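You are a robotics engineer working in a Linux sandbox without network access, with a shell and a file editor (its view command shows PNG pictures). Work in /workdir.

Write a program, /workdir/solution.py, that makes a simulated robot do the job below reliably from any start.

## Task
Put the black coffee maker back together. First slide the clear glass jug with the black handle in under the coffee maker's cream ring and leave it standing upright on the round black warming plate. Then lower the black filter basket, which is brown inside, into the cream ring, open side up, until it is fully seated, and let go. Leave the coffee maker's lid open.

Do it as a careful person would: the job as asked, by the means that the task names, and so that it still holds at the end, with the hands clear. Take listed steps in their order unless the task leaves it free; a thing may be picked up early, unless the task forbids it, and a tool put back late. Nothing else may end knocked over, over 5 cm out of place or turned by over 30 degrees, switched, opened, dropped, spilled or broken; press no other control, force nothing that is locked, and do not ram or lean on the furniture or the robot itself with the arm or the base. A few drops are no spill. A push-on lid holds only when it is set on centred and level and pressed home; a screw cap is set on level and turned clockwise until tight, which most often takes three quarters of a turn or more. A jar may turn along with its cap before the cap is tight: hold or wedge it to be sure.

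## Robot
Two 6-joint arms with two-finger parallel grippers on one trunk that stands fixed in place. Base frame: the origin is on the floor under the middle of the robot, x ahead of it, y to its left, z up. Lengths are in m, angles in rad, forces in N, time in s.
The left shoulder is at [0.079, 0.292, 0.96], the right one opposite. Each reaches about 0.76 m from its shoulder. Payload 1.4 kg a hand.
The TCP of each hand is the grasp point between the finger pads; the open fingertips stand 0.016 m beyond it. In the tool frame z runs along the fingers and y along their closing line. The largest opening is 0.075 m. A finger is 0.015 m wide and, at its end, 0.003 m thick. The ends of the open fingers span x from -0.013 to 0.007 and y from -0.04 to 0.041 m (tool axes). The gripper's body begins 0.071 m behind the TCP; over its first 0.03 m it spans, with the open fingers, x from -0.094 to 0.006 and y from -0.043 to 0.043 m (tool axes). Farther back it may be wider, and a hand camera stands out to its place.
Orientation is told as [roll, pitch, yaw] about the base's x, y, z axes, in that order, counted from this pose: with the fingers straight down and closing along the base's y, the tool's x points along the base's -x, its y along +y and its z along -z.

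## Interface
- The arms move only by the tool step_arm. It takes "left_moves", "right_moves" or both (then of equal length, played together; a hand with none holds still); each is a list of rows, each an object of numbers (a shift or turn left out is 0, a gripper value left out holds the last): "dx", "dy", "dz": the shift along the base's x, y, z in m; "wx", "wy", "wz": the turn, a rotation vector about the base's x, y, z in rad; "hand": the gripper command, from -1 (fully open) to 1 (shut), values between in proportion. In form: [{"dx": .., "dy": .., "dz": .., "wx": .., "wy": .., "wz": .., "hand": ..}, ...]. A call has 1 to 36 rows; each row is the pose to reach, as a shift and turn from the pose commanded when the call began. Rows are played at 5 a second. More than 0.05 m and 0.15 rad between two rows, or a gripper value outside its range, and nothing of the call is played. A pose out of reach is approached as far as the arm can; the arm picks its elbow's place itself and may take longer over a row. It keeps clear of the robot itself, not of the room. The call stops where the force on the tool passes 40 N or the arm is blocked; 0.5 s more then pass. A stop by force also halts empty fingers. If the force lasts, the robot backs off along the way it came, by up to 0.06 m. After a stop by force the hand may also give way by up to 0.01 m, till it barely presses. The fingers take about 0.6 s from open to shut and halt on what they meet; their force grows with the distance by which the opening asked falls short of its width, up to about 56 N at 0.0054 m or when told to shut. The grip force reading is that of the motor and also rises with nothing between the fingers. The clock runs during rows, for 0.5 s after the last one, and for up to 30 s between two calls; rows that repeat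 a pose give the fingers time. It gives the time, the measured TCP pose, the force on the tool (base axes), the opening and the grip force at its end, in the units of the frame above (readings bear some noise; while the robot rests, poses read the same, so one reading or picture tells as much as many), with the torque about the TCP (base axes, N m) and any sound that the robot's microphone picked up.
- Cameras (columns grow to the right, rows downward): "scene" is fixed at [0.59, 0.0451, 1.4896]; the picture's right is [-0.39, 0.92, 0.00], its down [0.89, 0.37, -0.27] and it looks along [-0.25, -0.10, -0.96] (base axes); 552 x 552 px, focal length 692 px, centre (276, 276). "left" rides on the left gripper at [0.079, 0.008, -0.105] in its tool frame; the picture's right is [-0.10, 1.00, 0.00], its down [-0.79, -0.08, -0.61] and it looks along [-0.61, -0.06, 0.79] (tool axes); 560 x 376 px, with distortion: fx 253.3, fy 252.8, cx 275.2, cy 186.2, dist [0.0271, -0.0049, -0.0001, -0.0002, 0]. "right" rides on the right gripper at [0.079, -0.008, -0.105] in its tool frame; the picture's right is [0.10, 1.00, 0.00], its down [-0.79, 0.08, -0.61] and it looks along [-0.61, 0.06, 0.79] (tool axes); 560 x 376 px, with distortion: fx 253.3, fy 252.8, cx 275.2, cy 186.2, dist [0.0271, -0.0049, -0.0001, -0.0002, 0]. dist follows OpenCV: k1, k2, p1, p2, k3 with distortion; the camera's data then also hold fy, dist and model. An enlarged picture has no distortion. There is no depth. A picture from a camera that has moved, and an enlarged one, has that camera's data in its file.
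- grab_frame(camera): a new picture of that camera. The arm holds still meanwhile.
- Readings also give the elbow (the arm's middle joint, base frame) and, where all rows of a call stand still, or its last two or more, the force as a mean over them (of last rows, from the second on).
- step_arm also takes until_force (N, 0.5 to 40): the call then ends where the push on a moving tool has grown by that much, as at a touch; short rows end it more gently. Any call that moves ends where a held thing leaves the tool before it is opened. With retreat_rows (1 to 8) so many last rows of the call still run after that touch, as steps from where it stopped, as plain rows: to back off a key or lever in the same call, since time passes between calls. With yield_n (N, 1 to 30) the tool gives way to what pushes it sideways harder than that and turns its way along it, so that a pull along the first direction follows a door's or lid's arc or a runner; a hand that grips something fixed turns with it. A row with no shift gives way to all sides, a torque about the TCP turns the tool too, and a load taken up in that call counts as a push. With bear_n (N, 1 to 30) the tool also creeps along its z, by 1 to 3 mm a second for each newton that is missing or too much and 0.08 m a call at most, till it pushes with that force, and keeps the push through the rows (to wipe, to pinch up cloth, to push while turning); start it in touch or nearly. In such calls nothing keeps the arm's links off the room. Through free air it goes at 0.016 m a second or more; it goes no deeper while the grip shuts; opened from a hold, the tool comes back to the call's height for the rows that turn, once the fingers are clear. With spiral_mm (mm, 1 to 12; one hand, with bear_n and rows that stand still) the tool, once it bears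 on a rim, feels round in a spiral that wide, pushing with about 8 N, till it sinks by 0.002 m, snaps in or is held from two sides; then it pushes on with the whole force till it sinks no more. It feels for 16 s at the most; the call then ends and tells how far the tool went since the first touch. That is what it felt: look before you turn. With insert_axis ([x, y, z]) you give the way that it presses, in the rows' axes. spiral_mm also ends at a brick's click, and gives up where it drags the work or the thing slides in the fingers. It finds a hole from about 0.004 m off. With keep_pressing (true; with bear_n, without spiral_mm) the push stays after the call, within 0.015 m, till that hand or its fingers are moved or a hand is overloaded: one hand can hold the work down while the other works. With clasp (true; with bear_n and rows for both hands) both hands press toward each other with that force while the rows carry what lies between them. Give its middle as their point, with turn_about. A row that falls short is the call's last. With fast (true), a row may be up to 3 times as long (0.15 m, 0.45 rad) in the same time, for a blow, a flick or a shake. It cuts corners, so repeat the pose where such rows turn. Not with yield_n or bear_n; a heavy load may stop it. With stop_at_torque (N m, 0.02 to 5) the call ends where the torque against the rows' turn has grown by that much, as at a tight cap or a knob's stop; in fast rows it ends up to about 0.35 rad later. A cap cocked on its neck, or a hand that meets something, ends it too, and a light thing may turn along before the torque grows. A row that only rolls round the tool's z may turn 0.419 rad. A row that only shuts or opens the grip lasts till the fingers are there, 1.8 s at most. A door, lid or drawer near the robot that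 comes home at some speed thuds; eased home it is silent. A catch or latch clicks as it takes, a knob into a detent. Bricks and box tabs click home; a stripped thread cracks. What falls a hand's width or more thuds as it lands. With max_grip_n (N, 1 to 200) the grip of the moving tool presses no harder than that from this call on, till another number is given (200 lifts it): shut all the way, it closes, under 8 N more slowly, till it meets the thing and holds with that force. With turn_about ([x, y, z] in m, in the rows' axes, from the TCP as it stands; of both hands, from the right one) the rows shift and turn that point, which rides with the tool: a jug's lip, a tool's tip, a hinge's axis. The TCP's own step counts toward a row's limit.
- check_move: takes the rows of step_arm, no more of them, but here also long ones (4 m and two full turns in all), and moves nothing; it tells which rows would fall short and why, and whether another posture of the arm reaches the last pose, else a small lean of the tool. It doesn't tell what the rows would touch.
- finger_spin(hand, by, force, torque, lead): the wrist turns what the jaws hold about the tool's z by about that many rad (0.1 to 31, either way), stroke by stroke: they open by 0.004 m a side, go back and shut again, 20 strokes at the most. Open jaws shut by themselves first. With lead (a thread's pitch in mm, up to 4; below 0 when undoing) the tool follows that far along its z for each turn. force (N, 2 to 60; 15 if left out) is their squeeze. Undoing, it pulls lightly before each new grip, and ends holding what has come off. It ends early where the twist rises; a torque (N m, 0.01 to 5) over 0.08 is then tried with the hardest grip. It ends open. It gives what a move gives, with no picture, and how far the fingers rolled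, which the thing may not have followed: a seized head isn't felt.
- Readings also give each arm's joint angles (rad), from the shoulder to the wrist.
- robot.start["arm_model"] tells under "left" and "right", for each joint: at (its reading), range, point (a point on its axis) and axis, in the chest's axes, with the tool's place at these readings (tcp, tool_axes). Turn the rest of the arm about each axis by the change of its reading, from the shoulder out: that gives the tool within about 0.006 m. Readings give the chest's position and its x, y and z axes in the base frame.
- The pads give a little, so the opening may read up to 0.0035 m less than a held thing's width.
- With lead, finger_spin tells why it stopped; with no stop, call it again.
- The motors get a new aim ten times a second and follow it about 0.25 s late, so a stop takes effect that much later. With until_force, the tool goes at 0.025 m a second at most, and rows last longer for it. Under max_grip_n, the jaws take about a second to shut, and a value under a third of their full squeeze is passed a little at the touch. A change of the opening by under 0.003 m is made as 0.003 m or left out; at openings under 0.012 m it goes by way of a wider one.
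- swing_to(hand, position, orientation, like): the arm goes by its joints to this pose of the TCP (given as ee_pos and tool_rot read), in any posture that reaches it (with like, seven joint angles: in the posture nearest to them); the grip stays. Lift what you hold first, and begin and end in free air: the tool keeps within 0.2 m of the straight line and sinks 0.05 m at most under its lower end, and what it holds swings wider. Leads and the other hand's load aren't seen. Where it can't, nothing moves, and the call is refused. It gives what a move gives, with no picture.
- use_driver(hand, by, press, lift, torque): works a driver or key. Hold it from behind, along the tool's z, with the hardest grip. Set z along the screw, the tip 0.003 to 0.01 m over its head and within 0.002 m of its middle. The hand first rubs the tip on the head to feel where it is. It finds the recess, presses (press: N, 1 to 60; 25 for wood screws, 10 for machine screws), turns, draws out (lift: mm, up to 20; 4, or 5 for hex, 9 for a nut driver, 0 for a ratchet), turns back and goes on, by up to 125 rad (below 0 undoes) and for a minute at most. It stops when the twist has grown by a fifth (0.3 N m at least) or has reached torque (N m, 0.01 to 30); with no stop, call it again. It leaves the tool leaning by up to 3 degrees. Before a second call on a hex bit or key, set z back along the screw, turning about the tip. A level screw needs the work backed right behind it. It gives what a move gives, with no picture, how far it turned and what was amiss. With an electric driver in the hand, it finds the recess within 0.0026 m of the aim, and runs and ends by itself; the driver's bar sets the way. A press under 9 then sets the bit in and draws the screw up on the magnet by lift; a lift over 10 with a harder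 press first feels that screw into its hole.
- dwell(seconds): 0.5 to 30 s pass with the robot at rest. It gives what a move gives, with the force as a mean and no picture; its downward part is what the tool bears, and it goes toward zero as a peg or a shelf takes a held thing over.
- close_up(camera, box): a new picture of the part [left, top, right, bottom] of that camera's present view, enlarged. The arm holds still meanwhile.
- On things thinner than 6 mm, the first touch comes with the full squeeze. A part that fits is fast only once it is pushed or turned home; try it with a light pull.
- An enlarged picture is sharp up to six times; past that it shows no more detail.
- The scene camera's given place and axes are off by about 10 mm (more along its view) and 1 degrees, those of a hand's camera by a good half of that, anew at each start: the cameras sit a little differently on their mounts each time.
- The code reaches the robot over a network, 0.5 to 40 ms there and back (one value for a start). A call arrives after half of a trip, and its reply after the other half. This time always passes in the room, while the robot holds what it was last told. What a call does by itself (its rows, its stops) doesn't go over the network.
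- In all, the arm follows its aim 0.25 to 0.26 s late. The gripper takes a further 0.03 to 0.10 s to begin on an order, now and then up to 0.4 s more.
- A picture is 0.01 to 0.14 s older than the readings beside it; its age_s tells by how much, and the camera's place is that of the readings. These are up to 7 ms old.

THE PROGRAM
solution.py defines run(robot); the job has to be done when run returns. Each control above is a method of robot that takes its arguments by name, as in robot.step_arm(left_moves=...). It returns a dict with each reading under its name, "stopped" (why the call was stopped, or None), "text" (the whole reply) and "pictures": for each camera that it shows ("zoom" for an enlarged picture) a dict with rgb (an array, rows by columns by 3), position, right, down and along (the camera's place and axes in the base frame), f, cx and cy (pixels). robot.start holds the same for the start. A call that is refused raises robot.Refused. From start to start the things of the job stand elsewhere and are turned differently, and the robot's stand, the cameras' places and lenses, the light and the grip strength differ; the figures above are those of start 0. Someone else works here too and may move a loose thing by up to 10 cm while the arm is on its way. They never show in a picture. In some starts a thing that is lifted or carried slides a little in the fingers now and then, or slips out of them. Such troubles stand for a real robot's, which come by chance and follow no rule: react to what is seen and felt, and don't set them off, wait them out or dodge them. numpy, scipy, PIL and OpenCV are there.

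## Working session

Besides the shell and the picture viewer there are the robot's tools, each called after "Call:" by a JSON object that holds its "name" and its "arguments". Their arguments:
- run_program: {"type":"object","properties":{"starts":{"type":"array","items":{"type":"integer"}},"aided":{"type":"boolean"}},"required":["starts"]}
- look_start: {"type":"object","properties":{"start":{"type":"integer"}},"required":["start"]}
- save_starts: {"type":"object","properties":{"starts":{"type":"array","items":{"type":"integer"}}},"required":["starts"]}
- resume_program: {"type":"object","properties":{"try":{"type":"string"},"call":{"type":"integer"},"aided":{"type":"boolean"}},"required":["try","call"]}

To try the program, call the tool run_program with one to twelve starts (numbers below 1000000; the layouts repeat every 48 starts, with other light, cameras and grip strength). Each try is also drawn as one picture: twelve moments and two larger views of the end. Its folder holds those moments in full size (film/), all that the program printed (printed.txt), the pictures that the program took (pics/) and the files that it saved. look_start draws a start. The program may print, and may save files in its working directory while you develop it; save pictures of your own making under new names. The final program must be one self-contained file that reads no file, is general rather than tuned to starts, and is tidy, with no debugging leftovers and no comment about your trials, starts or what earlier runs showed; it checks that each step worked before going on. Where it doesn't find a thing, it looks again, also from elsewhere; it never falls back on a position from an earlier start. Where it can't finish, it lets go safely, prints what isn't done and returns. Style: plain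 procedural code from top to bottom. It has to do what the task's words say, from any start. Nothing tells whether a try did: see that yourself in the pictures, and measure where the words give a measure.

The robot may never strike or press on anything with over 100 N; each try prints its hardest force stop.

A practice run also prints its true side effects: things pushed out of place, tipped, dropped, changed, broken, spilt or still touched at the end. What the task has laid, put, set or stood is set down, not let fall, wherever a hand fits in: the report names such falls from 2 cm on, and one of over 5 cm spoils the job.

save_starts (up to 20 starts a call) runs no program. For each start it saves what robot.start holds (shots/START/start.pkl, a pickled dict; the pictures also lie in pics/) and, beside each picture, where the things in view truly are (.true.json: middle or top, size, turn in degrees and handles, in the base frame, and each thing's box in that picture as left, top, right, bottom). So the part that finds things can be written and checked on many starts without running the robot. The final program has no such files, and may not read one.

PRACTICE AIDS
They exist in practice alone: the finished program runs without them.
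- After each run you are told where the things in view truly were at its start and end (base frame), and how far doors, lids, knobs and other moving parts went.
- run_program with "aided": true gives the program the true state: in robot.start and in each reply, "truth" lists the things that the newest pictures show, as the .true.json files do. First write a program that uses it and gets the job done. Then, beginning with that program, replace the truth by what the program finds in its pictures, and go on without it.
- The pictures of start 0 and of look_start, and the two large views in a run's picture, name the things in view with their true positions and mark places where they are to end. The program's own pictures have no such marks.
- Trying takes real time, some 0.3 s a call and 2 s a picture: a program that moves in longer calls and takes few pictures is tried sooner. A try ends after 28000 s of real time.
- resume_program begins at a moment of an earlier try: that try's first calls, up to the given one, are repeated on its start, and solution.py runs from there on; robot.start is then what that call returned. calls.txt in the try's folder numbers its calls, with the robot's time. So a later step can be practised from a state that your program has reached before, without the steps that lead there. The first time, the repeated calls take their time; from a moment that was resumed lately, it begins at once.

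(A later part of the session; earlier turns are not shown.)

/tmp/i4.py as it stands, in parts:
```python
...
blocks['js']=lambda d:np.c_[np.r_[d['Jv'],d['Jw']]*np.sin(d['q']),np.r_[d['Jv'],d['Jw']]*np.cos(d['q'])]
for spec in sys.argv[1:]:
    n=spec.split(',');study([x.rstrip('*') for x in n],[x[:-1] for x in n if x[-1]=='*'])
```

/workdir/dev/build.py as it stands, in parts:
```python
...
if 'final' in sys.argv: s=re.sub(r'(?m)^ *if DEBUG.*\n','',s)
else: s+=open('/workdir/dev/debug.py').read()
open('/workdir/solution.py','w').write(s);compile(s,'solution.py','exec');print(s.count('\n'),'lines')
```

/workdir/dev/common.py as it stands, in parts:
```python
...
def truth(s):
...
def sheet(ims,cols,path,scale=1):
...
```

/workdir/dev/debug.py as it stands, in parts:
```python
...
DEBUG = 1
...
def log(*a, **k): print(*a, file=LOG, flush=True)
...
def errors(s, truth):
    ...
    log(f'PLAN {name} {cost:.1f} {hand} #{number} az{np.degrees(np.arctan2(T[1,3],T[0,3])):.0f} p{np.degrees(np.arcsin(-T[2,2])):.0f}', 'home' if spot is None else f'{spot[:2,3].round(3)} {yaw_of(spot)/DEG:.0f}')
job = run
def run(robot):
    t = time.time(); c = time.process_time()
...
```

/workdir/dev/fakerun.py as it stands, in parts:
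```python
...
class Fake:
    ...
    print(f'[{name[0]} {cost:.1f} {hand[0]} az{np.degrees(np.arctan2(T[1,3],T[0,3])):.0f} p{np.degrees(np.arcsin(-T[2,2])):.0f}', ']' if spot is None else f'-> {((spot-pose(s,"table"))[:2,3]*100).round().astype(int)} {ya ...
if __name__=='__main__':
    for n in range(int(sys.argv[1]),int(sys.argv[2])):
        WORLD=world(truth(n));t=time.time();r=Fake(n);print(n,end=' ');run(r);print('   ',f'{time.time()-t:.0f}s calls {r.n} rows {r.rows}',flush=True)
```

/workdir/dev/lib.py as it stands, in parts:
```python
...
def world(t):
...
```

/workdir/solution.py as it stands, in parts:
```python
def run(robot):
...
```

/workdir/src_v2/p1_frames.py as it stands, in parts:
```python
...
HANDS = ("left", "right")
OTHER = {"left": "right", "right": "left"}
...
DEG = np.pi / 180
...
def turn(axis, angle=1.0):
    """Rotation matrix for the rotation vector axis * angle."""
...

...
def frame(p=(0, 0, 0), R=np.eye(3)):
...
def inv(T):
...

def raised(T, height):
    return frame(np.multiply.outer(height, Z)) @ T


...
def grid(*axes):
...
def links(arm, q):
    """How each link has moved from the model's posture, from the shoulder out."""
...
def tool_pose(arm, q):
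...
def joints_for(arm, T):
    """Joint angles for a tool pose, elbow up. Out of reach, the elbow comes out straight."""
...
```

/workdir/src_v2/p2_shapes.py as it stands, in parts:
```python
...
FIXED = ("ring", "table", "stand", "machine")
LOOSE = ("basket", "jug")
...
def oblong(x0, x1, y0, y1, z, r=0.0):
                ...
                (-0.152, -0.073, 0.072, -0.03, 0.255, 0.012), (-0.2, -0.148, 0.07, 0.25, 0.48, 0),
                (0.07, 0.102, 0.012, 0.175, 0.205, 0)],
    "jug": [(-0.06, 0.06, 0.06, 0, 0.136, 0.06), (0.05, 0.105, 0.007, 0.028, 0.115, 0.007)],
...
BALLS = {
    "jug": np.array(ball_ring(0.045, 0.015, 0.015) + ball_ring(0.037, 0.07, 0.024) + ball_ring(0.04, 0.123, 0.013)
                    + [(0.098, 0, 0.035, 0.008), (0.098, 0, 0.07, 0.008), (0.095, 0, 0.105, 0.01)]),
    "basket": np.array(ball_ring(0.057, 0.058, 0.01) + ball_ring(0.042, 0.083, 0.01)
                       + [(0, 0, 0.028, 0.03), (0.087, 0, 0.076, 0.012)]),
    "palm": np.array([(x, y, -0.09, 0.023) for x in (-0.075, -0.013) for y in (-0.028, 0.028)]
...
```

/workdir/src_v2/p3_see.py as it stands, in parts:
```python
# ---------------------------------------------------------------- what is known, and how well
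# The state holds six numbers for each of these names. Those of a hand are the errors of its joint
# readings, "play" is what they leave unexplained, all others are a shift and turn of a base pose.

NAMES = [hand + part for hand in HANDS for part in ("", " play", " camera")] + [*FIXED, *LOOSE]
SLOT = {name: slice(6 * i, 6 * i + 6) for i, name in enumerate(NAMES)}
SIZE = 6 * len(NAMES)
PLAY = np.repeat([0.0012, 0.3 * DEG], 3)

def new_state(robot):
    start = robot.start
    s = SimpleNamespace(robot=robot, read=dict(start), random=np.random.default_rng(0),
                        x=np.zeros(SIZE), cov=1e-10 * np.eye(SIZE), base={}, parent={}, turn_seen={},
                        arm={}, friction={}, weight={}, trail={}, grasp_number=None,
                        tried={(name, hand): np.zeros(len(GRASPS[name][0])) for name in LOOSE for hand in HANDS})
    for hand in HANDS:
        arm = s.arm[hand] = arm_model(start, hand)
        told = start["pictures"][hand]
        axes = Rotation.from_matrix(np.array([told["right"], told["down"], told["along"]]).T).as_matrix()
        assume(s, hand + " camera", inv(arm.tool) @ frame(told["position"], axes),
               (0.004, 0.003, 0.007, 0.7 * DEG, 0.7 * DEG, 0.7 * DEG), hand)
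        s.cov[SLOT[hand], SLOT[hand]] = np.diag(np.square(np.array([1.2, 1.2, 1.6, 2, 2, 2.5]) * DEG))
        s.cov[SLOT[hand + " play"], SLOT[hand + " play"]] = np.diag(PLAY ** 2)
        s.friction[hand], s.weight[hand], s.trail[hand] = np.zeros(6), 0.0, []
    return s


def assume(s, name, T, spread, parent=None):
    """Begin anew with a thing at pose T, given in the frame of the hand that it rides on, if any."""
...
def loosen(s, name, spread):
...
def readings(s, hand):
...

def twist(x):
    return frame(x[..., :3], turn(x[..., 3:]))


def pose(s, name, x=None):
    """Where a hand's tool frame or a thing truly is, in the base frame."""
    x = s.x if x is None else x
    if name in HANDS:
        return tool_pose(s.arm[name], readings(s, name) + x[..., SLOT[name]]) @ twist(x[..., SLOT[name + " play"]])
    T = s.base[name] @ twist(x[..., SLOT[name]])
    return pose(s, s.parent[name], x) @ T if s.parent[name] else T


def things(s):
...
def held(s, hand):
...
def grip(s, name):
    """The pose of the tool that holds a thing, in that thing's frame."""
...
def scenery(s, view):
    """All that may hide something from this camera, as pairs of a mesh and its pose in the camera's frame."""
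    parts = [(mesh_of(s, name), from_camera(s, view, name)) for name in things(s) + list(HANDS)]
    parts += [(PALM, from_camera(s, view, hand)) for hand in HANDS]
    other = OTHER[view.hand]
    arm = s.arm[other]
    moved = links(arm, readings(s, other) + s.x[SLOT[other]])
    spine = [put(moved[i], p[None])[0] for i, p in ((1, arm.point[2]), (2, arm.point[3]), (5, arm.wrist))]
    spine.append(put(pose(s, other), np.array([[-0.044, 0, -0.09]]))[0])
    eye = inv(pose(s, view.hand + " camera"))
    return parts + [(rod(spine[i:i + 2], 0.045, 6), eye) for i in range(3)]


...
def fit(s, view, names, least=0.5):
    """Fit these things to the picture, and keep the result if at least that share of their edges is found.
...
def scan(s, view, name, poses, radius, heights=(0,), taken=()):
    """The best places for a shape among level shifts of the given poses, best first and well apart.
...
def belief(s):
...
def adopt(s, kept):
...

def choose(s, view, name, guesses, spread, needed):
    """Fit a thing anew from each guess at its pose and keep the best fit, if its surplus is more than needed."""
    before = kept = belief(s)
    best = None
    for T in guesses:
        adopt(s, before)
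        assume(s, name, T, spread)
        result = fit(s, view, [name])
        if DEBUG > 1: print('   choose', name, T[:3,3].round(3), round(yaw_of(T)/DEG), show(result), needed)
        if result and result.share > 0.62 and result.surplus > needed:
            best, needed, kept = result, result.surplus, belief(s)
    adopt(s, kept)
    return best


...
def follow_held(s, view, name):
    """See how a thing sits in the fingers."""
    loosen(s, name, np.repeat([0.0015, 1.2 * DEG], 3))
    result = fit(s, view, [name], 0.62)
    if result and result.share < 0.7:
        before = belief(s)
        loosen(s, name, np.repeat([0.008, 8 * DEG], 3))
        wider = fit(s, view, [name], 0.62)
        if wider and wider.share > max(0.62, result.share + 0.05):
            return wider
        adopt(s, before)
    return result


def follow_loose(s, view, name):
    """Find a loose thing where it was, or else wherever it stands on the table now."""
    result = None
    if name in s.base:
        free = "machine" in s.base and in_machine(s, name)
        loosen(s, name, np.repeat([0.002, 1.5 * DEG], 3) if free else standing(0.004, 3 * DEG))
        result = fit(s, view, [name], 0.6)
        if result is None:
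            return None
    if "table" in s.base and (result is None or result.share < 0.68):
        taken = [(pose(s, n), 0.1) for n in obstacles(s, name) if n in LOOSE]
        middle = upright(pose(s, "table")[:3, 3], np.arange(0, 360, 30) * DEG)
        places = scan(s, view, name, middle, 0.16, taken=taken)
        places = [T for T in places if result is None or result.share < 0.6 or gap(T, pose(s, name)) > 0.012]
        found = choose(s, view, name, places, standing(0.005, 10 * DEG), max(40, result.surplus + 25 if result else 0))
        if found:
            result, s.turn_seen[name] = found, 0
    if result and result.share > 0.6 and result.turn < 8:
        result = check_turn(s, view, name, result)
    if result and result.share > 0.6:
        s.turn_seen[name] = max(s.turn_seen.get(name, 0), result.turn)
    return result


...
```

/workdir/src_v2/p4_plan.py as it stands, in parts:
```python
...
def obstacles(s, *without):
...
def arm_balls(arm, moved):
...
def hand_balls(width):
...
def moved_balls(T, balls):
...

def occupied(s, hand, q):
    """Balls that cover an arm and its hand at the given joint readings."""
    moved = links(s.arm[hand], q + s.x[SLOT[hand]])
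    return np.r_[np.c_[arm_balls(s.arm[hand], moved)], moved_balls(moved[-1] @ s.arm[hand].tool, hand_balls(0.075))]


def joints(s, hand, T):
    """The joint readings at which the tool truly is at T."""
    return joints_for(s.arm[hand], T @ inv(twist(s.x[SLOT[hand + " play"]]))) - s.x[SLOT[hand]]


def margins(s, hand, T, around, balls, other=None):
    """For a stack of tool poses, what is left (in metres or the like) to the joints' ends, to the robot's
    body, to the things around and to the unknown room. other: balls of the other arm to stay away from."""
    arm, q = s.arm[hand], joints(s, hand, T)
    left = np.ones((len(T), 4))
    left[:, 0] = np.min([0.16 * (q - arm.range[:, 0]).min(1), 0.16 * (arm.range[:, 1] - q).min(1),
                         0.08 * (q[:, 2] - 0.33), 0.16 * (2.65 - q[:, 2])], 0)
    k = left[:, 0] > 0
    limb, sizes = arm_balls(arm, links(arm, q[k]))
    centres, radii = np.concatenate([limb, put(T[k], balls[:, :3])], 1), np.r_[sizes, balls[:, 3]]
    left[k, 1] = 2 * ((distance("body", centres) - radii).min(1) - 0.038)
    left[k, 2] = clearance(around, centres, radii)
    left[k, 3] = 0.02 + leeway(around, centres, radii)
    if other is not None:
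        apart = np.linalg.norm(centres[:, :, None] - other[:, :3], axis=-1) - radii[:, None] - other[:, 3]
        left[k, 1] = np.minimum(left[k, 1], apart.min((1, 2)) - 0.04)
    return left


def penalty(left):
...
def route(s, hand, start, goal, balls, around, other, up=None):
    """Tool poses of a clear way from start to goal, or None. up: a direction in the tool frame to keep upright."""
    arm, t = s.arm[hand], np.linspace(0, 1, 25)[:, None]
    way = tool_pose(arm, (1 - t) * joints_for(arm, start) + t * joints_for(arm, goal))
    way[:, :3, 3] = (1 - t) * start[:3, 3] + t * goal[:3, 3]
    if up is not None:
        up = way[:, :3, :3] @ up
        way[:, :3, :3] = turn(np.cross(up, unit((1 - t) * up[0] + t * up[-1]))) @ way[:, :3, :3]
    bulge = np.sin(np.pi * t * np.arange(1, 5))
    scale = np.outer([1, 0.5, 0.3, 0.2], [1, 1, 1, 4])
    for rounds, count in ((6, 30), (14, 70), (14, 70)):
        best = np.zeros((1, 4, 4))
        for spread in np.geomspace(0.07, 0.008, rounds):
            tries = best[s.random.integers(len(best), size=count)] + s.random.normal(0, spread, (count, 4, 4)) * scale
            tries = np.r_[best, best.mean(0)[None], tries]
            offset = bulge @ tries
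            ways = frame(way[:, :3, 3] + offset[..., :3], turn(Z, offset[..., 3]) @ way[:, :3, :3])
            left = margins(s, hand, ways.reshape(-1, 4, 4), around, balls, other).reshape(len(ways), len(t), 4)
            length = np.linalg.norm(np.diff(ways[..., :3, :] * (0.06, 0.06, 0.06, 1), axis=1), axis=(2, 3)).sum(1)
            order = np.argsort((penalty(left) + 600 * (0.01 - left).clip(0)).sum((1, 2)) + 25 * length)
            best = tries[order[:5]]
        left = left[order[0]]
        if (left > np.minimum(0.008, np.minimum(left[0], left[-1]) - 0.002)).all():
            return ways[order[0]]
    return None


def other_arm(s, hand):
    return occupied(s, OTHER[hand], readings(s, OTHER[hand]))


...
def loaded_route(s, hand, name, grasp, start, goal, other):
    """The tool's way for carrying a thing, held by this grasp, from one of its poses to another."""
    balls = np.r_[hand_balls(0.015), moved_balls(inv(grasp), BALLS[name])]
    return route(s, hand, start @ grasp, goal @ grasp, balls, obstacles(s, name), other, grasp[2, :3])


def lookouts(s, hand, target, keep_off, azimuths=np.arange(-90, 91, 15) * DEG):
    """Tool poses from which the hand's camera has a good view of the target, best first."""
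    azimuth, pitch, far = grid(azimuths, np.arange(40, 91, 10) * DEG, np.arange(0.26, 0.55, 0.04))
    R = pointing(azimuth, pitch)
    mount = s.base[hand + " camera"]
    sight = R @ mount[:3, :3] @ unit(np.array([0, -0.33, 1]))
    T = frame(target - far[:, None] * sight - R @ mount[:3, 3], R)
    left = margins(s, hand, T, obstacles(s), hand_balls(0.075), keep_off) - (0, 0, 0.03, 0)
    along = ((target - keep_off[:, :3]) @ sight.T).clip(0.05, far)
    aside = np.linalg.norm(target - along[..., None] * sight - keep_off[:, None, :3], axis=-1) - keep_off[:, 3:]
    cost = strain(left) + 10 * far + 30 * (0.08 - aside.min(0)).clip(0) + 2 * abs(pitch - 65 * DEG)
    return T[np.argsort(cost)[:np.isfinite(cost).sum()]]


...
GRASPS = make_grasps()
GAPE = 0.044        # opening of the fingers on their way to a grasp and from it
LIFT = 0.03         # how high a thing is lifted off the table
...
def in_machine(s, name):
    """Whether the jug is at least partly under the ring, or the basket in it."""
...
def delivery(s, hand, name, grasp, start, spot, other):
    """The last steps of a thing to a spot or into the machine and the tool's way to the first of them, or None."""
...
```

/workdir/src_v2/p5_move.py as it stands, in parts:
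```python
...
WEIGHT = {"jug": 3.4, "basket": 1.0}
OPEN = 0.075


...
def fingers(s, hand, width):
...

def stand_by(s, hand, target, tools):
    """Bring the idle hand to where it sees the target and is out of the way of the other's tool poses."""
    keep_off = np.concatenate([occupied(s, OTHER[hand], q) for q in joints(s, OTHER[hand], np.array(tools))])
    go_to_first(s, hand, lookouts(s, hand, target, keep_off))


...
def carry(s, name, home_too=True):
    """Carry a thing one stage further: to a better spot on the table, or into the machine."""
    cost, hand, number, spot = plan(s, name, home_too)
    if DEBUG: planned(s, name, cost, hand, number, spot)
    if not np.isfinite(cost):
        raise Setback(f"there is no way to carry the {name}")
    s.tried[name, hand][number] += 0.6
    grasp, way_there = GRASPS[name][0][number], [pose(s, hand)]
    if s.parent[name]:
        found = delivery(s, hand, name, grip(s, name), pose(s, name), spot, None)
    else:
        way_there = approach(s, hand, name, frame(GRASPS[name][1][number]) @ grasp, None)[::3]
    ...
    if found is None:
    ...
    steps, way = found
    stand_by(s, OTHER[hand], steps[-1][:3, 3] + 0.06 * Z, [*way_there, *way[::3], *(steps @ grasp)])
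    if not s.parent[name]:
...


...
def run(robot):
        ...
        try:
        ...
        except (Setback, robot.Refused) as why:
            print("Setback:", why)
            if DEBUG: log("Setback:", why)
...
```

```bash
cd /workdir && for n in 3 4 5 7 8 10 11 12; do echo "== $n"; grep -E "PLAN|Jh|^  m.*w 0.00" runs/012_start$n/log.txt | awk '/PLAN/{c++} c==1 || (c==2 && (/w 0.00/ || first<1)) {print}' | grep -v "w 0.014" | sed -E 's/M\[[^]]*\]-?[0-9]+ //; s/ B\[.*//' | head -14 | cut -c1-120; done
```

```text
== 3
PLAN jug 4.5 right #31 az150 p60 [ 0.52  -0.154] 180
  m r10 [-2 -2 -2] 0.5 F [ 4  2 -6] w 0.0055
L8 c18 l F0.83/146/13 b0.86/111/0 j0.81/180/54 Jh[-13 -9 0]-1 t2/2
L9 c19 r F- b- j0.86/127/1 Jh[-12 -9 2]-1 t2/2
  m r3 [4 2 6] 0.9 F [-5 -2  0] w 0.0055
  m r2 [-1 -2 -2] 0.3 F [-4 -2 -1] w 0.0055
  m r24 [-2  1 -6] 0.7 F [ 4  2 -5] w 0.005
  m r23 [0 0 2] 0.3 F [-3  1  0] w 0.005
L10 c24 l F0.84/141/16 b0.82/99/0 j0.82/171/46 Jh[-10 -13 0]-1 t4/4
L11 c25 r F0.96/48/12 b- j0.85/118/2 Jh[-8 -4 0]-3 t5/4
  m r5 [3 0 5] 0.6 F [-4 -2  1] w 0.005
  m r2 [ 0  0 -1] 0.3 F [-6 -2  1] w 0.005
  m r4 [3 0 1] 0.5 F [-2 -1 -1] w 0.0043
  m r2 [0 0 0] 0.1 F [ 0  0 -3] w 0.0043
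== 4
PLAN jug 5.1 right #31 az150 p60 [ 0.483 -0.185] 165
  m r10 [-3 -1 -5] 0.9 F [ 4  2 -7] w 0.0055
L8 c19 l F0.78/154/21 b0.88/158/13 j0.80/154/52 Jh[-12 -4 1]0 t1/1
L9 c20 r F0.99/65/0 b- j0.77/110/6 Jh[-13 -3 1]1 t1/1
  m r3 [ 1 -1  2] 0.6 F [ 2  1 -5] w 0.0055
  m r22 [2 1 2] 0.6 F [ 4  1 -5] w 0.0055
  m r21 [4 2 7] 0.8 F [-3 -1  0] w 0.0055
L10 c24 l F0.78/160/19 b0.89/160/16 j0.84/171/44 Jh[-12 -3 1]-1 t1/1
L11 c25 r F- b0.79/32/1 j0.83/128/6 Jh[-12 -2 1]-1 t1/1
  m r3 [0 1 0] 0.5 F [-3  0  0] w 0.0055
  m r4 [2 0 1] 0.4 F [-3  0  1] w 0.0055
  m r2 [2 1 0] 0.6 F [ 2  0 -3] w 0.0055
  m r2 [-1  0 -1] 0.2 F [ 0  0 -5] w 0.0055
  m r3 [4 1 3] 0.6 F [-2  0  0] w 0.0055
== 5
PLAN jug 4.6 right #10 az60 p60 [ 0.426 -0.17 ] 120
  m r10 [-5 -3 -3] 1.0 F [ 2  1 -6] w 0.0052
L8 c18 l F0.83/119/0 b0.89/122/0 j0.88/184/51 Jh[17 10 -1]3 t4/4
L9 c19 r F0.97/85/0 b- j0.79/95/0 Jh[17 10 -1]3 t4/4
  m r6 [-3 -1  0] 0.8 F [ 2  2 -5] w 0.0052
  m r28 [-1  0  1] 0.5 F [-2  0 -5] w 0.0052
  m r27 [3 0 3] 0.3 F [-2  0 -2] w 0.0049
L10 c23 l F0.82/109/0 b0.87/116/0 j0.93/247/49 Jh[16 10 0]4 t2/2
L11 c24 r F0.88/73/-6 b- j0.70/62/0 Jh[14 12 -1]3 t1/2
  m r3 [0 0 1] 0.4 F [ 1 -1  0] w 0.0049
  m r4 [2 1 0] 0.3 F [-2 -2 -1] w 0.0043
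  m r4 [5 1 1] 0.7 F [-1  0  1] w 0.0043
  m r5 [2 2 1] 0.6 F [2 0 4] w 0.0041
PLAN jug 0.7 left #2 az0 p25 home
== 7
PLAN jug 4.8 right #31 az150 p60 [ 0.482 -0.188] 165
  m r10 [-3 -1 -3] 0.6 F [ 4  1 -6] w 0.0051
L8 c16 l F0.67/63/8 b0.86/119/1 j0.74/138/49 Jh[-11 -4 0]2 t3/3
L9 c17 r F1.00/55/0 b- j0.88/142/3 Jh[-8 -3 -1]2 t2/3
  m r4 [4 1 6] 0.4 F [ 2  0 -4] w 0.0051
  m r2 [2 0 1] 0.1 F [-1  0 -1] w 0.0051
  m r22 [-1  0 -4] 0.4 F [ 3  2 -6] w 0.0051
  m r21 [4 1 5] 0.7 F [-2  0  0] w 0.0051
L10 c22 l F0.71/77/7 b0.88/123/0 j0.76/163/48 Jh[-9 -7 0]-0 t2/2
L11 c23 r F0.94/28/-1 b0.84/27/0 j0.87/130/1 Jh[-8 -6 1]-0 t2/2
  m r3 [1 1 1] 0.5 F [-3 -1  0] w 0.0051
  m r4 [4 1 2] 0.7 F [-2  0  0] w 0.0051
  m r2 [3 1 1] 0.5 F [ 0 -1 -2] w 0.0051
  m r2 [1 0 0] 0.1 F [ 1  0 -4] w 0.0051
== 8
PLAN jug 4.5 right #11 az60 p72 [ 0.447 -0.18 ] 150
PLAN jug 4.5 right #10 az60 p60 [ 0.405 -0.182] 135
  m r10 [ 0 -1 -2] 0.3 F [ 2  1 -7] w 0.0056
L15 c31 l F0.76/39/0 b0.90/122/9 j0.86/181/41 Jh[-4 -2 -1]-1 t2/2
L16 c32 r F0.79/278/13 b0.81/86/-1 j0.77/97/0 Jh[-5 0 0]-0 t2/2
  m r3 [-2 -1 -1] 0.4 F [ 2  2 -8] w 0.0056
  m r31 [0 0 1] 0.7 F [ 0  0 -1] w 0.0056
L17 c35 l F0.67/31/0 b0.92/136/14 j0.76/122/30 Jh[-7 -1 0]-2 t0/1
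L18 c36 r F0.68/59/0 b- j0.77/99/0 Jh[-6 0 1]-1 t1/1
  m r2 [-3 -1 -1] 0.6 F [-2  0 -1] w 0.0056
  m r4 [ 1  0 -1] 0.4 F [-3  0  0] w 0.0056
  m r3 [3 0 2] 0.2 F [-4  0  0] w 0.0056
  m r5 [3 0 1] 0.4 F [2 0 4] w 0.0056
== 10
PLAN jug 4.8 right #31 az150 p60 [ 0.492 -0.182] 165
  m r10 [ 5  1 -5] 1.5 F [-11  -4   3] w 0.0044
L10 c26 l F0.65/69/53 b0.84/134/2 j0.13/-181/-46 Jh[86 46 26]11 t1/4
L11 c27 r F0.83/34/0 b- j0.83/118/0 Jh[14 10 -6]9 t3/2
  m r6 [-28 -10 -24] 6.0 F [  3   0 -10] w 0.0044
  m r6 [16  6 11] 3.6 F [ 4  0 -4] w 0.0044
L12 c31 r F- b- j0.82/123/0 Jh[39 9 11]8 t3/3
L13 c33 l F0.66/207/27 b0.81/140/16 j0.69/108/21 Jh[2 1 0]-1 t7/9
PLAN jug 4.5 right #31 az150 p60 [ 0.493 -0.179] 165
  m r26 [-3  0 -3] 1.0 F [-4 -1  0] w 0.0044
L14 c36 l F0.66/23/0 b0.87/94/6 j0.70/114/37 Jh[-3 5 0]0 t5/5
L15 c37 r F- b0.76/48/0 j0.76/91/-2 Jh[2 4 3]0 t4/5
  m r4 [-1  3 -2] 0.6 F [-2  0  0] w 0.0044
  m r2 [-2  1 -3] 0.3 F [ 2  0 -3] w 0.0044
== 11
PLAN jug 4.4 right #34 az-150 p60 [ 0.521 -0.187] 165
  m r10 [ 0  1 -1] 0.2 F [ 7  0 -6] w 0.0058
L8 c19 l F0.86/133/79 b0.92/168/15 j0.81/94/0 Jh[ 0 -8 0]-2 t2/2
L9 c20 r F0.94/57/-1 b0.80/77/13 j0.84/119/2 Jh[-3 -5 1]-2 t2/2
  m r3 [2 3 7] 0.7 F [-9 -1  0] w 0.0058
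  m r2 [-1  1 -1] 0.5 F [-5 -1  0] w 0.0058
  m r25 [ -3  -2 -10] 1.0 F [ 4  0 -6] w 0.0054
  m r25 [4 2 8] 1.0 F [-5 -3  0] w 0.0054
L10 c25 l F0.85/131/80 b0.94/175/16 j0.82/176/49 Jh[-5 -3 0]-2 t3/4
L11 c26 r F0.98/46/0 b- j0.78/90/0 Jh[-4 -4 0]-2 t3/4
  m r3 [-1  1 -1] 0.7 F [-4 -2  0] w 0.0054
  m r4 [-2 -2 -2] 0.7 F [-6 -2  0] w 0.0054
  m r2 [2 2 0] 0.6 F [-3 -1 -3] w 0.0054
  m r2 [ 0 -1 -2] 0.2 F [ 0  1 -4] w 0.0054
== 12
PLAN jug 5.0 right #32 az150 p72 [ 0.48  -0.189] 165
  m r10 [-2 -1 -6] 0.2 F [ 5  2 -8] w 0.0047
L8 c15 l F0.83/186/36 b0.90/165/2 j0.83/161/42 Jh[-19 -7 1]2 t1/2
L9 c16 r F0.96/98/0 b- j0.82/124/20 Jh[-17 -10 1]-1 t1/2
  m r6 [3 0 7] 1.0 F [-6 -4 -1] w 0.0047
  m r2 [1 1 0] 0.5 F [-9 -4  1] w 0.0047
  m r23 [-3 -1 -6] 1.0 F [ 3  2 -6] w 0.0047
  m r22 [3 1 4] 1.0 F [-2 -1 -1] w 0.0047
L10 c21 l F0.80/176/29 b0.89/158/2 j0.77/130/30 Jh[-15 -8 0]-1 t1/1
L11 c22 r F1.00/40/0 b0.79/31/0 j0.86/144/17 Jh[-15 -7 0]-1 t1/1
  m r3 [ 2 -1  1] 0.6 F [-4 -1 -1] w 0.0047
  m r4 [3 0 1] 0.6 F [-3 -1  0] w 0.0047
  m r2 [ 1  2 -1] 0.3 F [ 0  0 -2] w 0.0047
  m r2 [0 1 0] 0.3 F [-3 -1 -1] w 0.0047
```

```bash
cd /workdir && cat >> /tmp/i4.py <<'E'
E
sed -i "s/^for spec in sys.argv/blocks['ja']=lambda d:np.r_[d['Jv'],d['Jw']]*(d['q']-d['arm'].at)\nfor spec in sys.argv/" /tmp/i4.py; ls /tmp/id_* | wc -l; export OMP_NUM_THREADS=1; (timeout 500 python /tmp/i4.py 'jc*,pb,wb,jq*' 'jc*,pb,wb,ja,sag' &  timeout 500 python /tmp/i4.py 'jc*,pb,wb,ja*' 'jc*,pb,wb,ja,wt,pt'; wait)
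```

```text
14
['jc', 'pb', 'wb', 'jq'] nll -9300 LOO pos 3.4 rot 0.52 [ 7.04  2.26 10.72 45.70 26.39 39.61  3.45  9.07  7.39  3.31 11.54  5.01  6.95  2.69  1.43  3.18]
['jc', 'pb', 'wb', 'ja'] nll -9301 LOO pos 3.4 rot 0.52 [ 7.05  2.53 10.75 43.57 26.37 39.39  3.38  8.98  6.66  1.68 12.40  5.31  6.90  2.65  1.43  3.22]
['jc', 'pb', 'wb', 'ja', 'wt', 'pt'] nll -9354 LOO pos 3.1 rot 0.52 [ 7.52  4.00 12.56 42.65 26.41 38.78  3.59  9.65  6.32  2.88  1.39  1.20  2.97]
['jc', 'pb', 'wb', 'ja', 'sag'] nll -9310 LOO pos 3.2 rot 0.52 [ 7.27  3.79  7.45 42.18 26.44 39.00  3.92  8.81  6.43  1.43  1.32  3.03]
```

```bash
cd /workdir && python - <<'E'
import re
def sub(path, pairs):
    s=open(path).read()
    for a,b in pairs:
        assert s.count(a)==1,(path,a,s.count(a))
        s=s.replace(a,b)
    open(path,'w').write(s)
sub('src/p1_frames.py',[('''def raised(T, height):''','''def nudged(T, x):
    """A pose shifted and turned on the spot by six numbers in the base's axes."""
    return frame(T[..., :3, 3] + x[..., :3], turn(x[..., 3:]) @ T[..., :3, :3])


def raised(T, height):''')])
sub('src/p2_shapes.py',[('(0.07, 0.102, 0.012, 0.175, 0.205, 0)]','(0.07, 0.105, 0.015, 0.17, 0.205, 0)]')])
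sub('src/p3_see.py',[
('''# The state holds six numbers for each of these names. Those of a hand are the errors of its joint
# readings, "play" is what they leave unexplained, all others are a shift and turn of a base pose.

NAMES = [hand + part for hand in HANDS for part in ("", " play", " camera")] + [*FIXED, *LOOSE]''',
'''# The state holds six numbers for each of these names. Those of a hand are the errors of its joint
# readings and "slope" how they grow with the angles. All others are a shift and a turn: of the tool,
# lasting ("bias") or passing ("play"), of the camera on its mount, and of each thing.

NAMES = [hand + part for hand in HANDS for part in ("", " slope", " bias", " play", " camera")] + [*FIXED, *LOOSE]'''),
('PLAY = np.repeat([0.0012, 0.3 * DEG], 3)','PLAY = np.repeat([0.0014, 0.25 * DEG], 3)'),
('''        s.cov[SLOT[hand], SLOT[hand]] = np.diag(np.square(np.array([1.2, 1.2, 1.6, 2, 2, 2.5]) * DEG))
        s.cov[SLOT[hand + " play"], SLOT[hand + " play"]] = np.diag(PLAY ** 2)
''','''        errors = np.zeros((6, SIZE))        # in the start posture the joints' errors turn the tool but hardly shift it
        errors[:, SLOT[hand]] = np.diag([0.01, 0.01, 0.012, 0.044, 0.028, 0.04])
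        errors[:, SLOT[hand + " bias"]][:, :3] = (arm.tool - tool_pose(arm, arm.at + errors[:, SLOT[hand]]))[:, :3, 3]
        s.cov += errors.T @ errors
        loosen(s, hand + " slope", np.full(6, 0.008))
        loosen(s, hand + " bias", np.repeat([0.0045, 0.009], 3))
        loosen(s, hand + " play", PLAY)
'''),
('''def twist(x):
    return frame(x[..., :3], turn(x[..., 3:]))


''','''def tool_error(hand, x):
    return x[..., SLOT[hand + " bias"]] + x[..., SLOT[hand + " play"]]


'''),
('''        return tool_pose(s.arm[name], readings(s, name) + x[..., SLOT[name]]) @ twist(x[..., SLOT[name + " play"]])
    T = s.base[name] @ twist(x[..., SLOT[name]])
''','''        arm, q = s.arm[name], readings(s, name)
        q = q + x[..., SLOT[name]] + x[..., SLOT[name + " slope"]] * (q - arm.at)
        return nudged(tool_pose(arm, q), tool_error(name, x))
    T = s.base[name] @ nudged(np.eye(4), x[..., SLOT[name]])
'''),
('''    moved = links(arm, readings(s, other) + s.x[SLOT[other]])''','''    moved = links(arm, joints_for(arm, pose(s, other)))'''),
('''def choose(s, view, name, guesses, spread, needed):
    """Fit a thing anew from each guess at its pose and keep the best fit, if its surplus is more than needed."""
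''','''def choose(s, view, name, guesses, spread, needed, parent=None):
    """Fit a thing anew from each guess at its pose and keep the best fit, if its surplus is more than needed."""
'''),
('''        assume(s, name, T, spread)
        result = fit(s, view, [name])''','''        assume(s, name, inv(pose(s, parent)) @ T if parent else T, spread, parent)
        result = fit(s, view, [name])'''),
('''    """See how a thing sits in the fingers."""
    loosen(s, name, np.repeat([0.0015, 1.2 * DEG], 3))
    result = fit(s, view, [name], 0.62)
    if result and result.share < 0.7:
        before = belief(s)
        loosen(s, name, np.repeat([0.008, 8 * DEG], 3))
        wider = fit(s, view, [name], 0.62)
        if wider and wider.share > max(0.62, result.share + 0.05):
            return wider
        adopt(s, before)
    return result
''','''    """See how a thing sits in the fingers; if it is not where it was, try how it may have slid or swung."""
    loosen(s, name, np.repeat([0.0015, 1.2 * DEG], 3))
    result = fit(s, view, [name], 0.62)
    if result and result.share < 0.7:
        hand = s.parent[name]
        tool, T = pose(s, hand), pose(s, name)
        swing, spin = grid(np.arange(-30, 31, 10) * DEG, np.arange(-20, 21, 10) * DEG)
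        swung = frame(tool[:3, 3], turn(Z, spin) @ turn(tool[:3, 1], swing)) @ frame(-tool[:3, 3]) @ T
        guesses = [T, *scan(s, view, name, swung, 0.011, np.arange(-0.03, 0.006, 0.0035))]
        spread = np.repeat([0.004, 5 * DEG], 3)
        return choose(s, view, name, guesses, spread, max(30, result.surplus + 20), hand) or result
    return result
'''),
('''        free = "machine" in s.base and in_machine(s, name)
''','''        free = name == "basket" and "machine" in s.base and in_machine(s, name)
'''),
])
sub('src/p4_plan.py',[
('''def occupied(s, hand, q):
    """Balls that cover an arm and its hand at the given joint readings."""
    moved = links(s.arm[hand], q + s.x[SLOT[hand]])
    return np.r_[np.c_[arm_balls(s.arm[hand], moved)], moved_balls(moved[-1] @ s.arm[hand].tool, hand_balls(0.075))]


def joints(s, hand, T):
    """The joint readings at which the tool truly is at T."""
    return joints_for(s.arm[hand], T @ inv(twist(s.x[SLOT[hand + " play"]]))) - s.x[SLOT[hand]]
''','''def loaded_balls(name, grasp):
    return np.r_[hand_balls(0.015), moved_balls(inv(grasp), BALLS[name])]


def occupied(s, hand, T, balls):
    """Balls that cover an arm with its tool at T, and the given ones that ride on the tool."""
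    arm = s.arm[hand]
    return np.r_[np.c_[arm_balls(arm, links(arm, joints_for(arm, T)))], moved_balls(T, balls)]


def joints(s, hand, T):
    """The joint readings at which the tool truly is at T."""
    arm = s.arm[hand]
    q = joints_for(arm, nudged(T, -tool_error(hand, s.x))) - s.x[SLOT[hand]]
    return arm.at + (q - arm.at) / (1 + s.x[SLOT[hand + " slope"]])
'''),
('''    arm, q = s.arm[hand], joints(s, hand, T)
    left = np.ones((len(T), 4))
    left[:, 0] = np.min([0.16 * (q - arm.range[:, 0]).min(1), 0.16 * (arm.range[:, 1] - q).min(1),
                         0.08 * (q[:, 2] - 0.33), 0.16 * (2.65 - q[:, 2])], 0)
    k = left[:, 0] > 0
    limb, sizes = arm_balls(arm, links(arm, q[k]))
''','''    arm = s.arm[hand]
    q = np.array([joints_for(arm, T), joints_for(arm, T @ inv(pose(s, hand)) @ tool_pose(arm, readings(s, hand)))])
    q[1] = joints(s, hand, T)
    left = np.ones((len(T), 4))
    left[:, 0] = np.min([0.16 * (q - arm.range[:, 0]).min(2), 0.16 * (arm.range[:, 1] - q).min(2),
                         0.07 * (q[..., 2] - 0.45), 0.16 * (2.65 - q[..., 2])], (0, 1))
    k = left[:, 0] > 0
    limb, sizes = arm_balls(arm, links(arm, q[0, k]))
'''.replace('''    q = np.array([joints_for(arm, T), joints_for(arm, T @ inv(pose(s, hand)) @ tool_pose(arm, readings(s, hand)))])
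    q[1] = joints(s, hand, T)
''','''    q = np.array([joints_for(arm, T), joints(s, hand, T)])
''')),
('.min(1) - 0.038)','.min(1) - 0.045)'),
('''            order = np.argsort((penalty(left) + 600 * (0.01 - left).clip(0)).sum((1, 2)) + 25 * length)
''','''            height = 0 if up is None else offset[..., 2].clip(0).sum(1)
            order = np.argsort((penalty(left) + 600 * (0.01 - left).clip(0)).sum((1, 2)) + 25 * length + 3 * height)
'''),
('''        if (left > np.minimum(0.008, np.minimum(left[0], left[-1]) - 0.002)).all():''',
 '''        if (left > np.minimum(left[0] - 0.002 + 0.04 * t, (left[-1] - 0.002).clip(0, 0.008))).all():'''),
('''    return occupied(s, OTHER[hand], readings(s, OTHER[hand]))
''','''    other = OTHER[hand]
    name = held(s, other)
    return occupied(s, other, pose(s, other), loaded_balls(name, grip(s, name)) if name else hand_balls(OPEN))
'''),
('''    balls = np.r_[hand_balls(0.015), moved_balls(inv(grasp), BALLS[name])]
    return route(s, hand, start @ grasp, goal @ grasp, balls, obstacles(s, name), other, grasp[2, :3])''',
'''    balls = loaded_balls(name, grasp)
    return route(s, hand, start @ grasp, goal @ grasp, balls, obstacles(s, name), other, grasp[2, :3])'''),
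('hand_balls(0.075), keep_off)','hand_balls(OPEN), keep_off)'),
('''GAPE = 0.044 ''','''OPEN = 0.075
GAPE = 0.044 '''),
])
sub('src/p5_move.py',[('OPEN = 0.075\n',''),
('''def stand_by(s, hand, target, tools):''','''def stand_by(s, hand, target, tools, balls):'''),
('np.concatenate([occupied(s, OTHER[hand], q) for q in joints(s, OTHER[hand], np.array(tools))])','np.concatenate([occupied(s, OTHER[hand], T, balls) for T in tools])'),
('[*way_there, *way[::3], *(steps @ grasp)])','[*way_there, *way[::3], *(steps @ grasp)], loaded_balls(name, grasp))'),
])
E
cat >> dev/fakerun.py <<'E'
E
export OMP_NUM_THREADS=1; (python dev/fakerun.py 0 18 > /tmp/a.txt & python dev/fakerun.py 18 36 > /tmp/b.txt; wait); cat /tmp/a.txt /tmp/b.txt | tr '\n' ' ' | sed -E 's/rows [0-9]+ /\n/g' | sed 's/Setback: //g' | cut -c1-260
```

```text
0 [j 3.6 r az0 p52 -> [ 0 -8] 120] [j 0.8 l az0 p30 ] [b 0.4 l az60 p62 ] Done.     14s calls 48 
1 [j 3.8 r az0 p52 -> [ 0 -8] 135] [j 1.0 l az0 p20 ] [b 0.4 l az60 p62 ] Done.     13s calls 47 
2 [j 3.3 r az0 p40 -> [ 0 -8] 165] [j 0.5 l az0 p25 ] no clear way to the jug [j 0.6 l az0 p30 ] no clear way to the jug [j 1.1 l az0 p25 ] no clear way to the jug [j 1.1 l az0 p20 ] no clear way to the jug [j 1.2 l az0 p30 ] no clear way to the jug [j 1.7 l a
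3 [j 4.5 r az150 p60 -> [ 4 -8] 180] [j 0.5 l az0 p25 ] [b 0.4 l az60 p62 ] Done.     31s calls 46 
4 [j 5.1 r az150 p60 -> [ 4 -8] 165] [j 1.1 l az0 p30 ] [b 0.4 l az90 p62 ] Done.     16s calls 49 
5 [j 4.9 r az60 p60 -> [-4 -8] 120] [j 1.0 l az0 p25 ] no clear way to the jug [j 1.0 l az0 p30 ] no clear way to the jug [j 1.0 l az0 p30 ] [b 0.4 l az60 p62 ] Done.     38s calls 51 
6 [j 4.1 r az0 p64 -> [ 4 -8] 150] [j 1.2 l az0 p30 ] [b 0.5 l az-120 p62 ] Done.     21s calls 47 
7 [j 4.9 r az150 p60 -> [ 4 -8] 165] [j 1.0 l az0 p30 ] no clear way for the jug [j 1.6 l az0 p30 ] [b 0.4 l az60 p62 ] Done.     35s calls 49 
8 [j 4.8 r az60 p72 -> [ 0 -8] 150] [j 0.9 l az0 p30 ] [b 0.4 l az-90 p62 ] Done.     14s calls 47 
9 [j 5.0 r az90 p60 -> [ 4 -8] 90] [j 0.9 l az0 p30 ] [b 0.4 l az90 p62 ] Done.     13s calls 48 
10 [j 4.8 r az150 p72 -> [ 4 -8] 165] [j 0.9 l az0 p30 ] no clear way for the jug [j 1.5 l az0 p30 ] [b 0.4 l az-90 p62 ] Done.     41s calls 47 
11 [j 4.5 r az-150 p60 -> [ 0 -8] 165] [j 0.4 l az0 p25 ] no clear way for the jug [j 1.0 l az0 p25 ] [b 0.7 l az-120 p62 ] Done.     39s calls 48 
12 [j 5.1 r az150 p72 -> [ 4 -8] 165] [j 1.1 l az0 p30 ] [b 0.4 l az60 p62 ] Done.     25s calls 47 
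13 [j 0.9 l az0 p30 ] [b 0.4 l az-90 p62 ] Done.     8s calls 33 
14 [j 3.4 r az0 p64 -> [ 0 -8] 165] [j 0.4 l az0 p25 ] no clear way to the jug [j 0.5 l az0 p20 ] [b 0.7 l az-120 p62 ] Done.     17s calls 47 
15 [j 3.8 r az0 p40 -> [ 4 -8] 165] [j 0.9 l az0 p30 ] [b 0.4 l az-90 p62 ] Done.     12s calls 46 
16 [j 4.9 r az120 p72 -> [ 4 -8] 150] [j 1.0 l az0 p30 ] no clear way to the jug [j 1.1 l az0 p25 ] [b 0.5 l az-90 p62 ] Done.     32s calls 48 
17 [j 4.3 r az60 p72 -> [-4 -8] 150] [j 0.4 l az0 p20 ] [b 0.7 l az-120 p62 ] Done.     15s calls 47 
18 [j 3.4 r az0 p25 -> [ 0 -8] 135] [j 0.5 l az0 p30 ] no clear way to the jug [j 0.5 l az0 p30 ] [b 0.8 l az60 p48 ] Done.     20s calls 48 
19 [j 3.4 r az0 p64 -> [ 4 -8] 165] [j 0.4 l az0 p25 ] [b 0.4 l az-90 p62 ] Done.     17s calls 46 
20 [j 3.4 r az0 p52 -> [-4 -8] 120] [j 0.4 l az0 p25 ] [b 0.4 l az60 p62 ] Done.     18s calls 48 
21 [j 4.0 r az0 p30 -> [ 4 -8] 165] [j 1.1 l az0 p30 ] [b 0.4 l az60 p62 ] Done.     18s calls 46 
22 [j 3.4 l az0 p52 -> [-4 -4] 120] [j 0.6 l az0 p25 ] [b 0.8 l az-60 p62 ] Done.     12s calls 44 
23 [j 4.8 r az150 p60 -> [ 4 -8] 165] [j 0.9 l az0 p30 ] no clear way for the jug [j 1.5 l az0 p30 ] [b 0.4 l az-90 p62 ] Done.     44s calls 47 
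24 [j 4.9 r az60 p60 -> [8 0] 120] [j 0.8 l az0 p25 ] [b 0.7 l az60 p76 ] Done.     16s calls 46 
25 [j 3.3 r az0 p40 -> [ 0 -8] 165] [j 0.5 l az0 p25 ] no clear way to the jug [j 0.6 l az0 p30 ] no clear way to the jug [j 1.1 l az0 p25 ] no clear way to the jug [j 1.1 l az0 p20 ] no clear way to the jug [j 1.2 l az0 p30 ] no clear way to the jug [j 1.7 l 
26 [j 3.6 l az0 p64 -> [-4 -8] 120] [j 0.5 l az0 p25 ] [b 0.4 l az60 p62 ] Done.     11s calls 45 
27 [j 1.5 r az0 p30 ] [b 0.8 l az-60 p48 ] Done.     8s calls 33 
28 [j 4.9 r az60 p72 -> [ 0 -8] 150] [j 0.9 l az0 p30 ] [b 0.4 l az-90 p62 ] Done.     14s calls 46 
29 [j 3.7 l az0 p64 -> [-8  0] 105] [j 0.8 l az0 p30 ] [b 0.4 l az60 p62 ] Done.     13s calls 45 
30 [j 3.3 r az0 p64 -> [ 4 -8] 165] [j 0.4 l az0 p25 ] no clear way to the jug [j 0.4 l az0 p25 ] no clear way to the jug [j 0.5 l az0 p30 ] no clear way to the jug [j 0.5 l az0 p30 ] [b 0.4 l az-90 p62 ] Done.     34s calls 53 
31 [j 4.0 r az0 p64 -> [ 4 -4] 165] [j 1.2 l az0 p20 ] [b 0.4 l az60 p62 ] Done.     17s calls 46 
32 [j 3.8 r az0 p64 -> [ 4 -8] 135] [j 0.8 l az0 p25 ] no clear way to the jug [j 0.8 l az0 p20 ] [b 0.4 l az-90 p62 ] Done.     20s calls 49 
33 [j 4.5 r az60 p60 -> [-4 -8] 90] [j 0.5 l az0 p25 ] [b 0.8 l az60 p48 ] Done.     12s calls 46 
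34 [j 4.8 r az150 p60 -> [ 4 -8] 165] [j 0.9 l az0 p30 ] [b 0.4 l az-90 p62 ] Done.     11s calls 47 
35 [j 5.0 r az150 p60 -> [ 4 -8] 150] [j 1.2 l az0 p30 ] no clear way for the jug [j 1.6 l az0 p30 ] [b 0.5 l az-120 p62 ] Done.     42s calls 48 
```

```bash
cd /workdir && python - <<'E'
s=open('src/p4_plan.py').read()
s=s.replace('''            return ways[order[0]]
    return None
''','''            return ways[order[0]]
    if DEBUG: no_route(s, hand, ways[order[0]], left, other, up)
    return None
''')
open('src/p4_plan.py','w').write(s)
f='''def no_route(s, hand, way, left, other, up):
    log('   NOROUTE', hand, 'load' if up is not None else 'empty', other is not None, 'from', way[0,:3,3].round(2), (left[0]*1e3).clip(None,99).astype(int), 'to', way[-1,:3,3].round(2), (left[-1]*1e3).clip(None,99).astype(int), 'min', (left.min(0)*1e3).clip(None,99).astype(int), left.argmin(0))
'''
s=open('dev/debug.py').read().replace('job = run\n',f+'job = run\n');open('dev/debug.py','w').write(s)
s=open('dev/fakerun.py').read().replace("if __name__","%sif __name__"%f.replace("log('   NO","print('\\n   NO")).replace("range(int(sys.argv[1]),int(sys.argv[2]))","eval(sys.argv[1])");open('dev/fakerun.py','w').write(s)
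E
export OMP_NUM_THREADS=1; (python dev/fakerun.py '[2,7,14]' > /tmp/a.txt & python dev/fakerun.py '[5,11,30]' > /tmp/b.txt; wait); cat /tmp/a.txt /tmp/b.txt | grep -v Setback | grep -v '^$' | cut -c1-200 | awk 'NR<8 || NR>36'
```

```text
2 [j 3.3 r az0 p40 -> [ 0 -8] 165] [j 0.5 l az0 p25 ] 
   NOROUTE left empty True from [0.49 0.05 0.7 ] [69 68 59 99] to [ 0.4  -0.12  0.63] [ 78 -83  20  99] min [ 38 -83  20  29] [21 24 24 18]
[j 0.6 l az0 p30 ] 
   NOROUTE left empty True from [0.44 0.19 0.73] [99 99 66 99] to [ 0.4  -0.12  0.62] [ 77 -34  21  99] min [ 34 -34  21  99] [19 24 24  8]
[j 1.1 l az0 p25 ] 
   NOROUTE left empty True from [0.44 0.19 0.73] [99 99 66 99] to [ 0.4  -0.12  0.62] [ 78 -11  20  99] min [ 49 -11  19  99] [20 24 21  0]
[j 1.1 l az0 p20 ] 
    39s calls 48 rows 440
30 [j 3.3 r az0 p64 -> [ 4 -8] 165] [j 0.4 l az0 p25 ] 
   NOROUTE left empty True from [0.47 0.08 0.72] [93 65 91 99] to [ 0.44 -0.12  0.62] [ 70 -78  20  99] min [ 12 -78  20  74] [22 24 24 19]
[j 0.4 l az0 p25 ] 
   NOROUTE left empty True from [0.44 0.19 0.73] [99 99 66 99] to [ 0.4  -0.11  0.58] [71 -6 23 99] min [71 -6 23 99] [24 24 24  0]
[j 0.5 l az0 p30 ] 
   NOROUTE left empty True from [0.44 0.19 0.73] [99 99 66 99] to [ 0.44 -0.12  0.62] [ 68 -36  21  99] min [ 29 -36  17  99] [19 24 22  8]
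[j 0.5 l az0 p30 ] [b 0.4 l az-90 p62 ] Done.
    35s calls 53 rows 430
```

```bash
cd /workdir && grep -h -A8 -E "^(7|11) " /tmp/a.txt /tmp/b.txt | grep -v '^$'| cut -c1-170; cat > dev/draw.py <<'E'
def draw(s,ways=(),loads=(),S=700,title=''):
    im=np.full((520,520,3),255,np.uint8)
    def px(p): return tuple(int(v) for v in (260-p[1]*S,560-p[0]*S))
    for n in things(s):
        T=pose(s,n)
        for x0,x1,y,z0,z1,r in SOLIDS[n]:
            cv2.polylines(im,[np.array([px(p) for p in put(T,oblong(x0,x1,-y,y,0,r))])],True,dict(jug=(0,0,255),basket=(160,80,0)).get(n,(90,90,90)),1,cv2.LINE_AA)
    cv2.polylines(im,[np.array([px(p) for p in oblong(-.126,.126,-.41,.41,0)])],True,(0,0,0))
    for w in ways:
        for T in w[::2]:
            cv2.line(im,px(T[:3,3]),px(put(T,np.array([[0,0,-.15]]))[0]),(0,160,0),1,cv2.LINE_AA)
    for w in loads:
        for T in w[::2]:
            c=int(np.clip((T[2,3]-.48)*1500,0,255));cv2.circle(im,px(T[:3,3]),int(.06*S),(c,150,255-c),1,cv2.LINE_AA)
        title+=f' zmax {w[:,2,3].max():.2f}'
    cv2.putText(im,title,(5,20),0,.6,(0,0,0),1);return im
E
cat > /tmp/d.py <<'E'
exec(open('/workdir/dev/fakerun.py').read().split("if __name__")[0]);exec(open('/workdir/dev/draw.py').read())
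ims=[]
old=deliver
def deliver(s,hand,name,spot):
    if name=='jug' and spot is None:
        f=None
        while f is None: f=delivery(s,hand,name,grip(s,name),pose(s,name),spot,None)
        ims.append(draw(s,[f[1]],[f[1]@inv(grip(s,name))],title=str(n)));raise KeyboardInterrupt
    old(s,hand,name,spot)
def no_route(*a): pass
for n in (7,11,4,10,35,12):
    WORLD=world(truth(n));r=Fake(n)
    try: run(r)
    except KeyboardInterrupt: pass
sheet(ims,3,'/workdir/view/o.png')
E
OMP_NUM_THREADS=1 python /tmp/d.py >/dev/null
```

```text
7 [j 4.9 r az150 p60 -> [ 4 -8] 165] [j 1.0 l az0 p30 ] 
   NOROUTE left load True from [ 0.41 -0.16  0.6 ] [ 55 -31  30  99] to [0.33 0.2  0.55] [53 19 22 99] min [ 42 -31 -15  15] [22  0  1 18]
   NOROUTE left load True from [ 0.41 -0.16  0.6 ] [ 55 -31  30  99] to [0.35 0.23 0.55] [12 40 23 75] min [ 12 -43   4  29] [24  1  3 14]
Setback: no clear way for the jug
[j 1.6 l az0 p30 ] [b 0.4 l az60 p62 ] Done.
    37s calls 49 rows 477
14 [j 3.4 r az0 p64 -> [ 0 -8] 165] [j 0.4 l az0 p25 ] 
   NOROUTE left empty True from [0.47 0.04 0.72] [91 67 99 99] to [ 0.43 -0.16  0.62] [ 57 -77  20  99] min [ 26 -77  20  18] [20 24 24 18]
--
11 [j 4.5 r az-150 p60 -> [ 0 -8] 165] [j 0.4 l az0 p25 ] 
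   NOROUTE left load True from [ 0.43 -0.16  0.59] [ 50 -31  29  99] to [0.38 0.12 0.55] [80 68 33 99] min [-14 -46 -10  38] [ 3  1  7 16]
   NOROUTE left load True from [ 0.43 -0.16  0.59] [ 50 -31  29  99] to [0.38 0.12 0.55] [75 81 32 99] min [-14 -31  -8  99] [3 0 1 0]
   NOROUTE left load True from [ 0.43 -0.16  0.59] [ 50 -31  29  99] to [0.38 0.13 0.55] [44 59 34 99] min [ 16 -31 -30  95] [10  0  3 11]
Setback: no clear way for the jug
[j 1.0 l az0 p25 ] [b 0.7 l az-120 p62 ] Done.
    39s calls 48 rows 440
```

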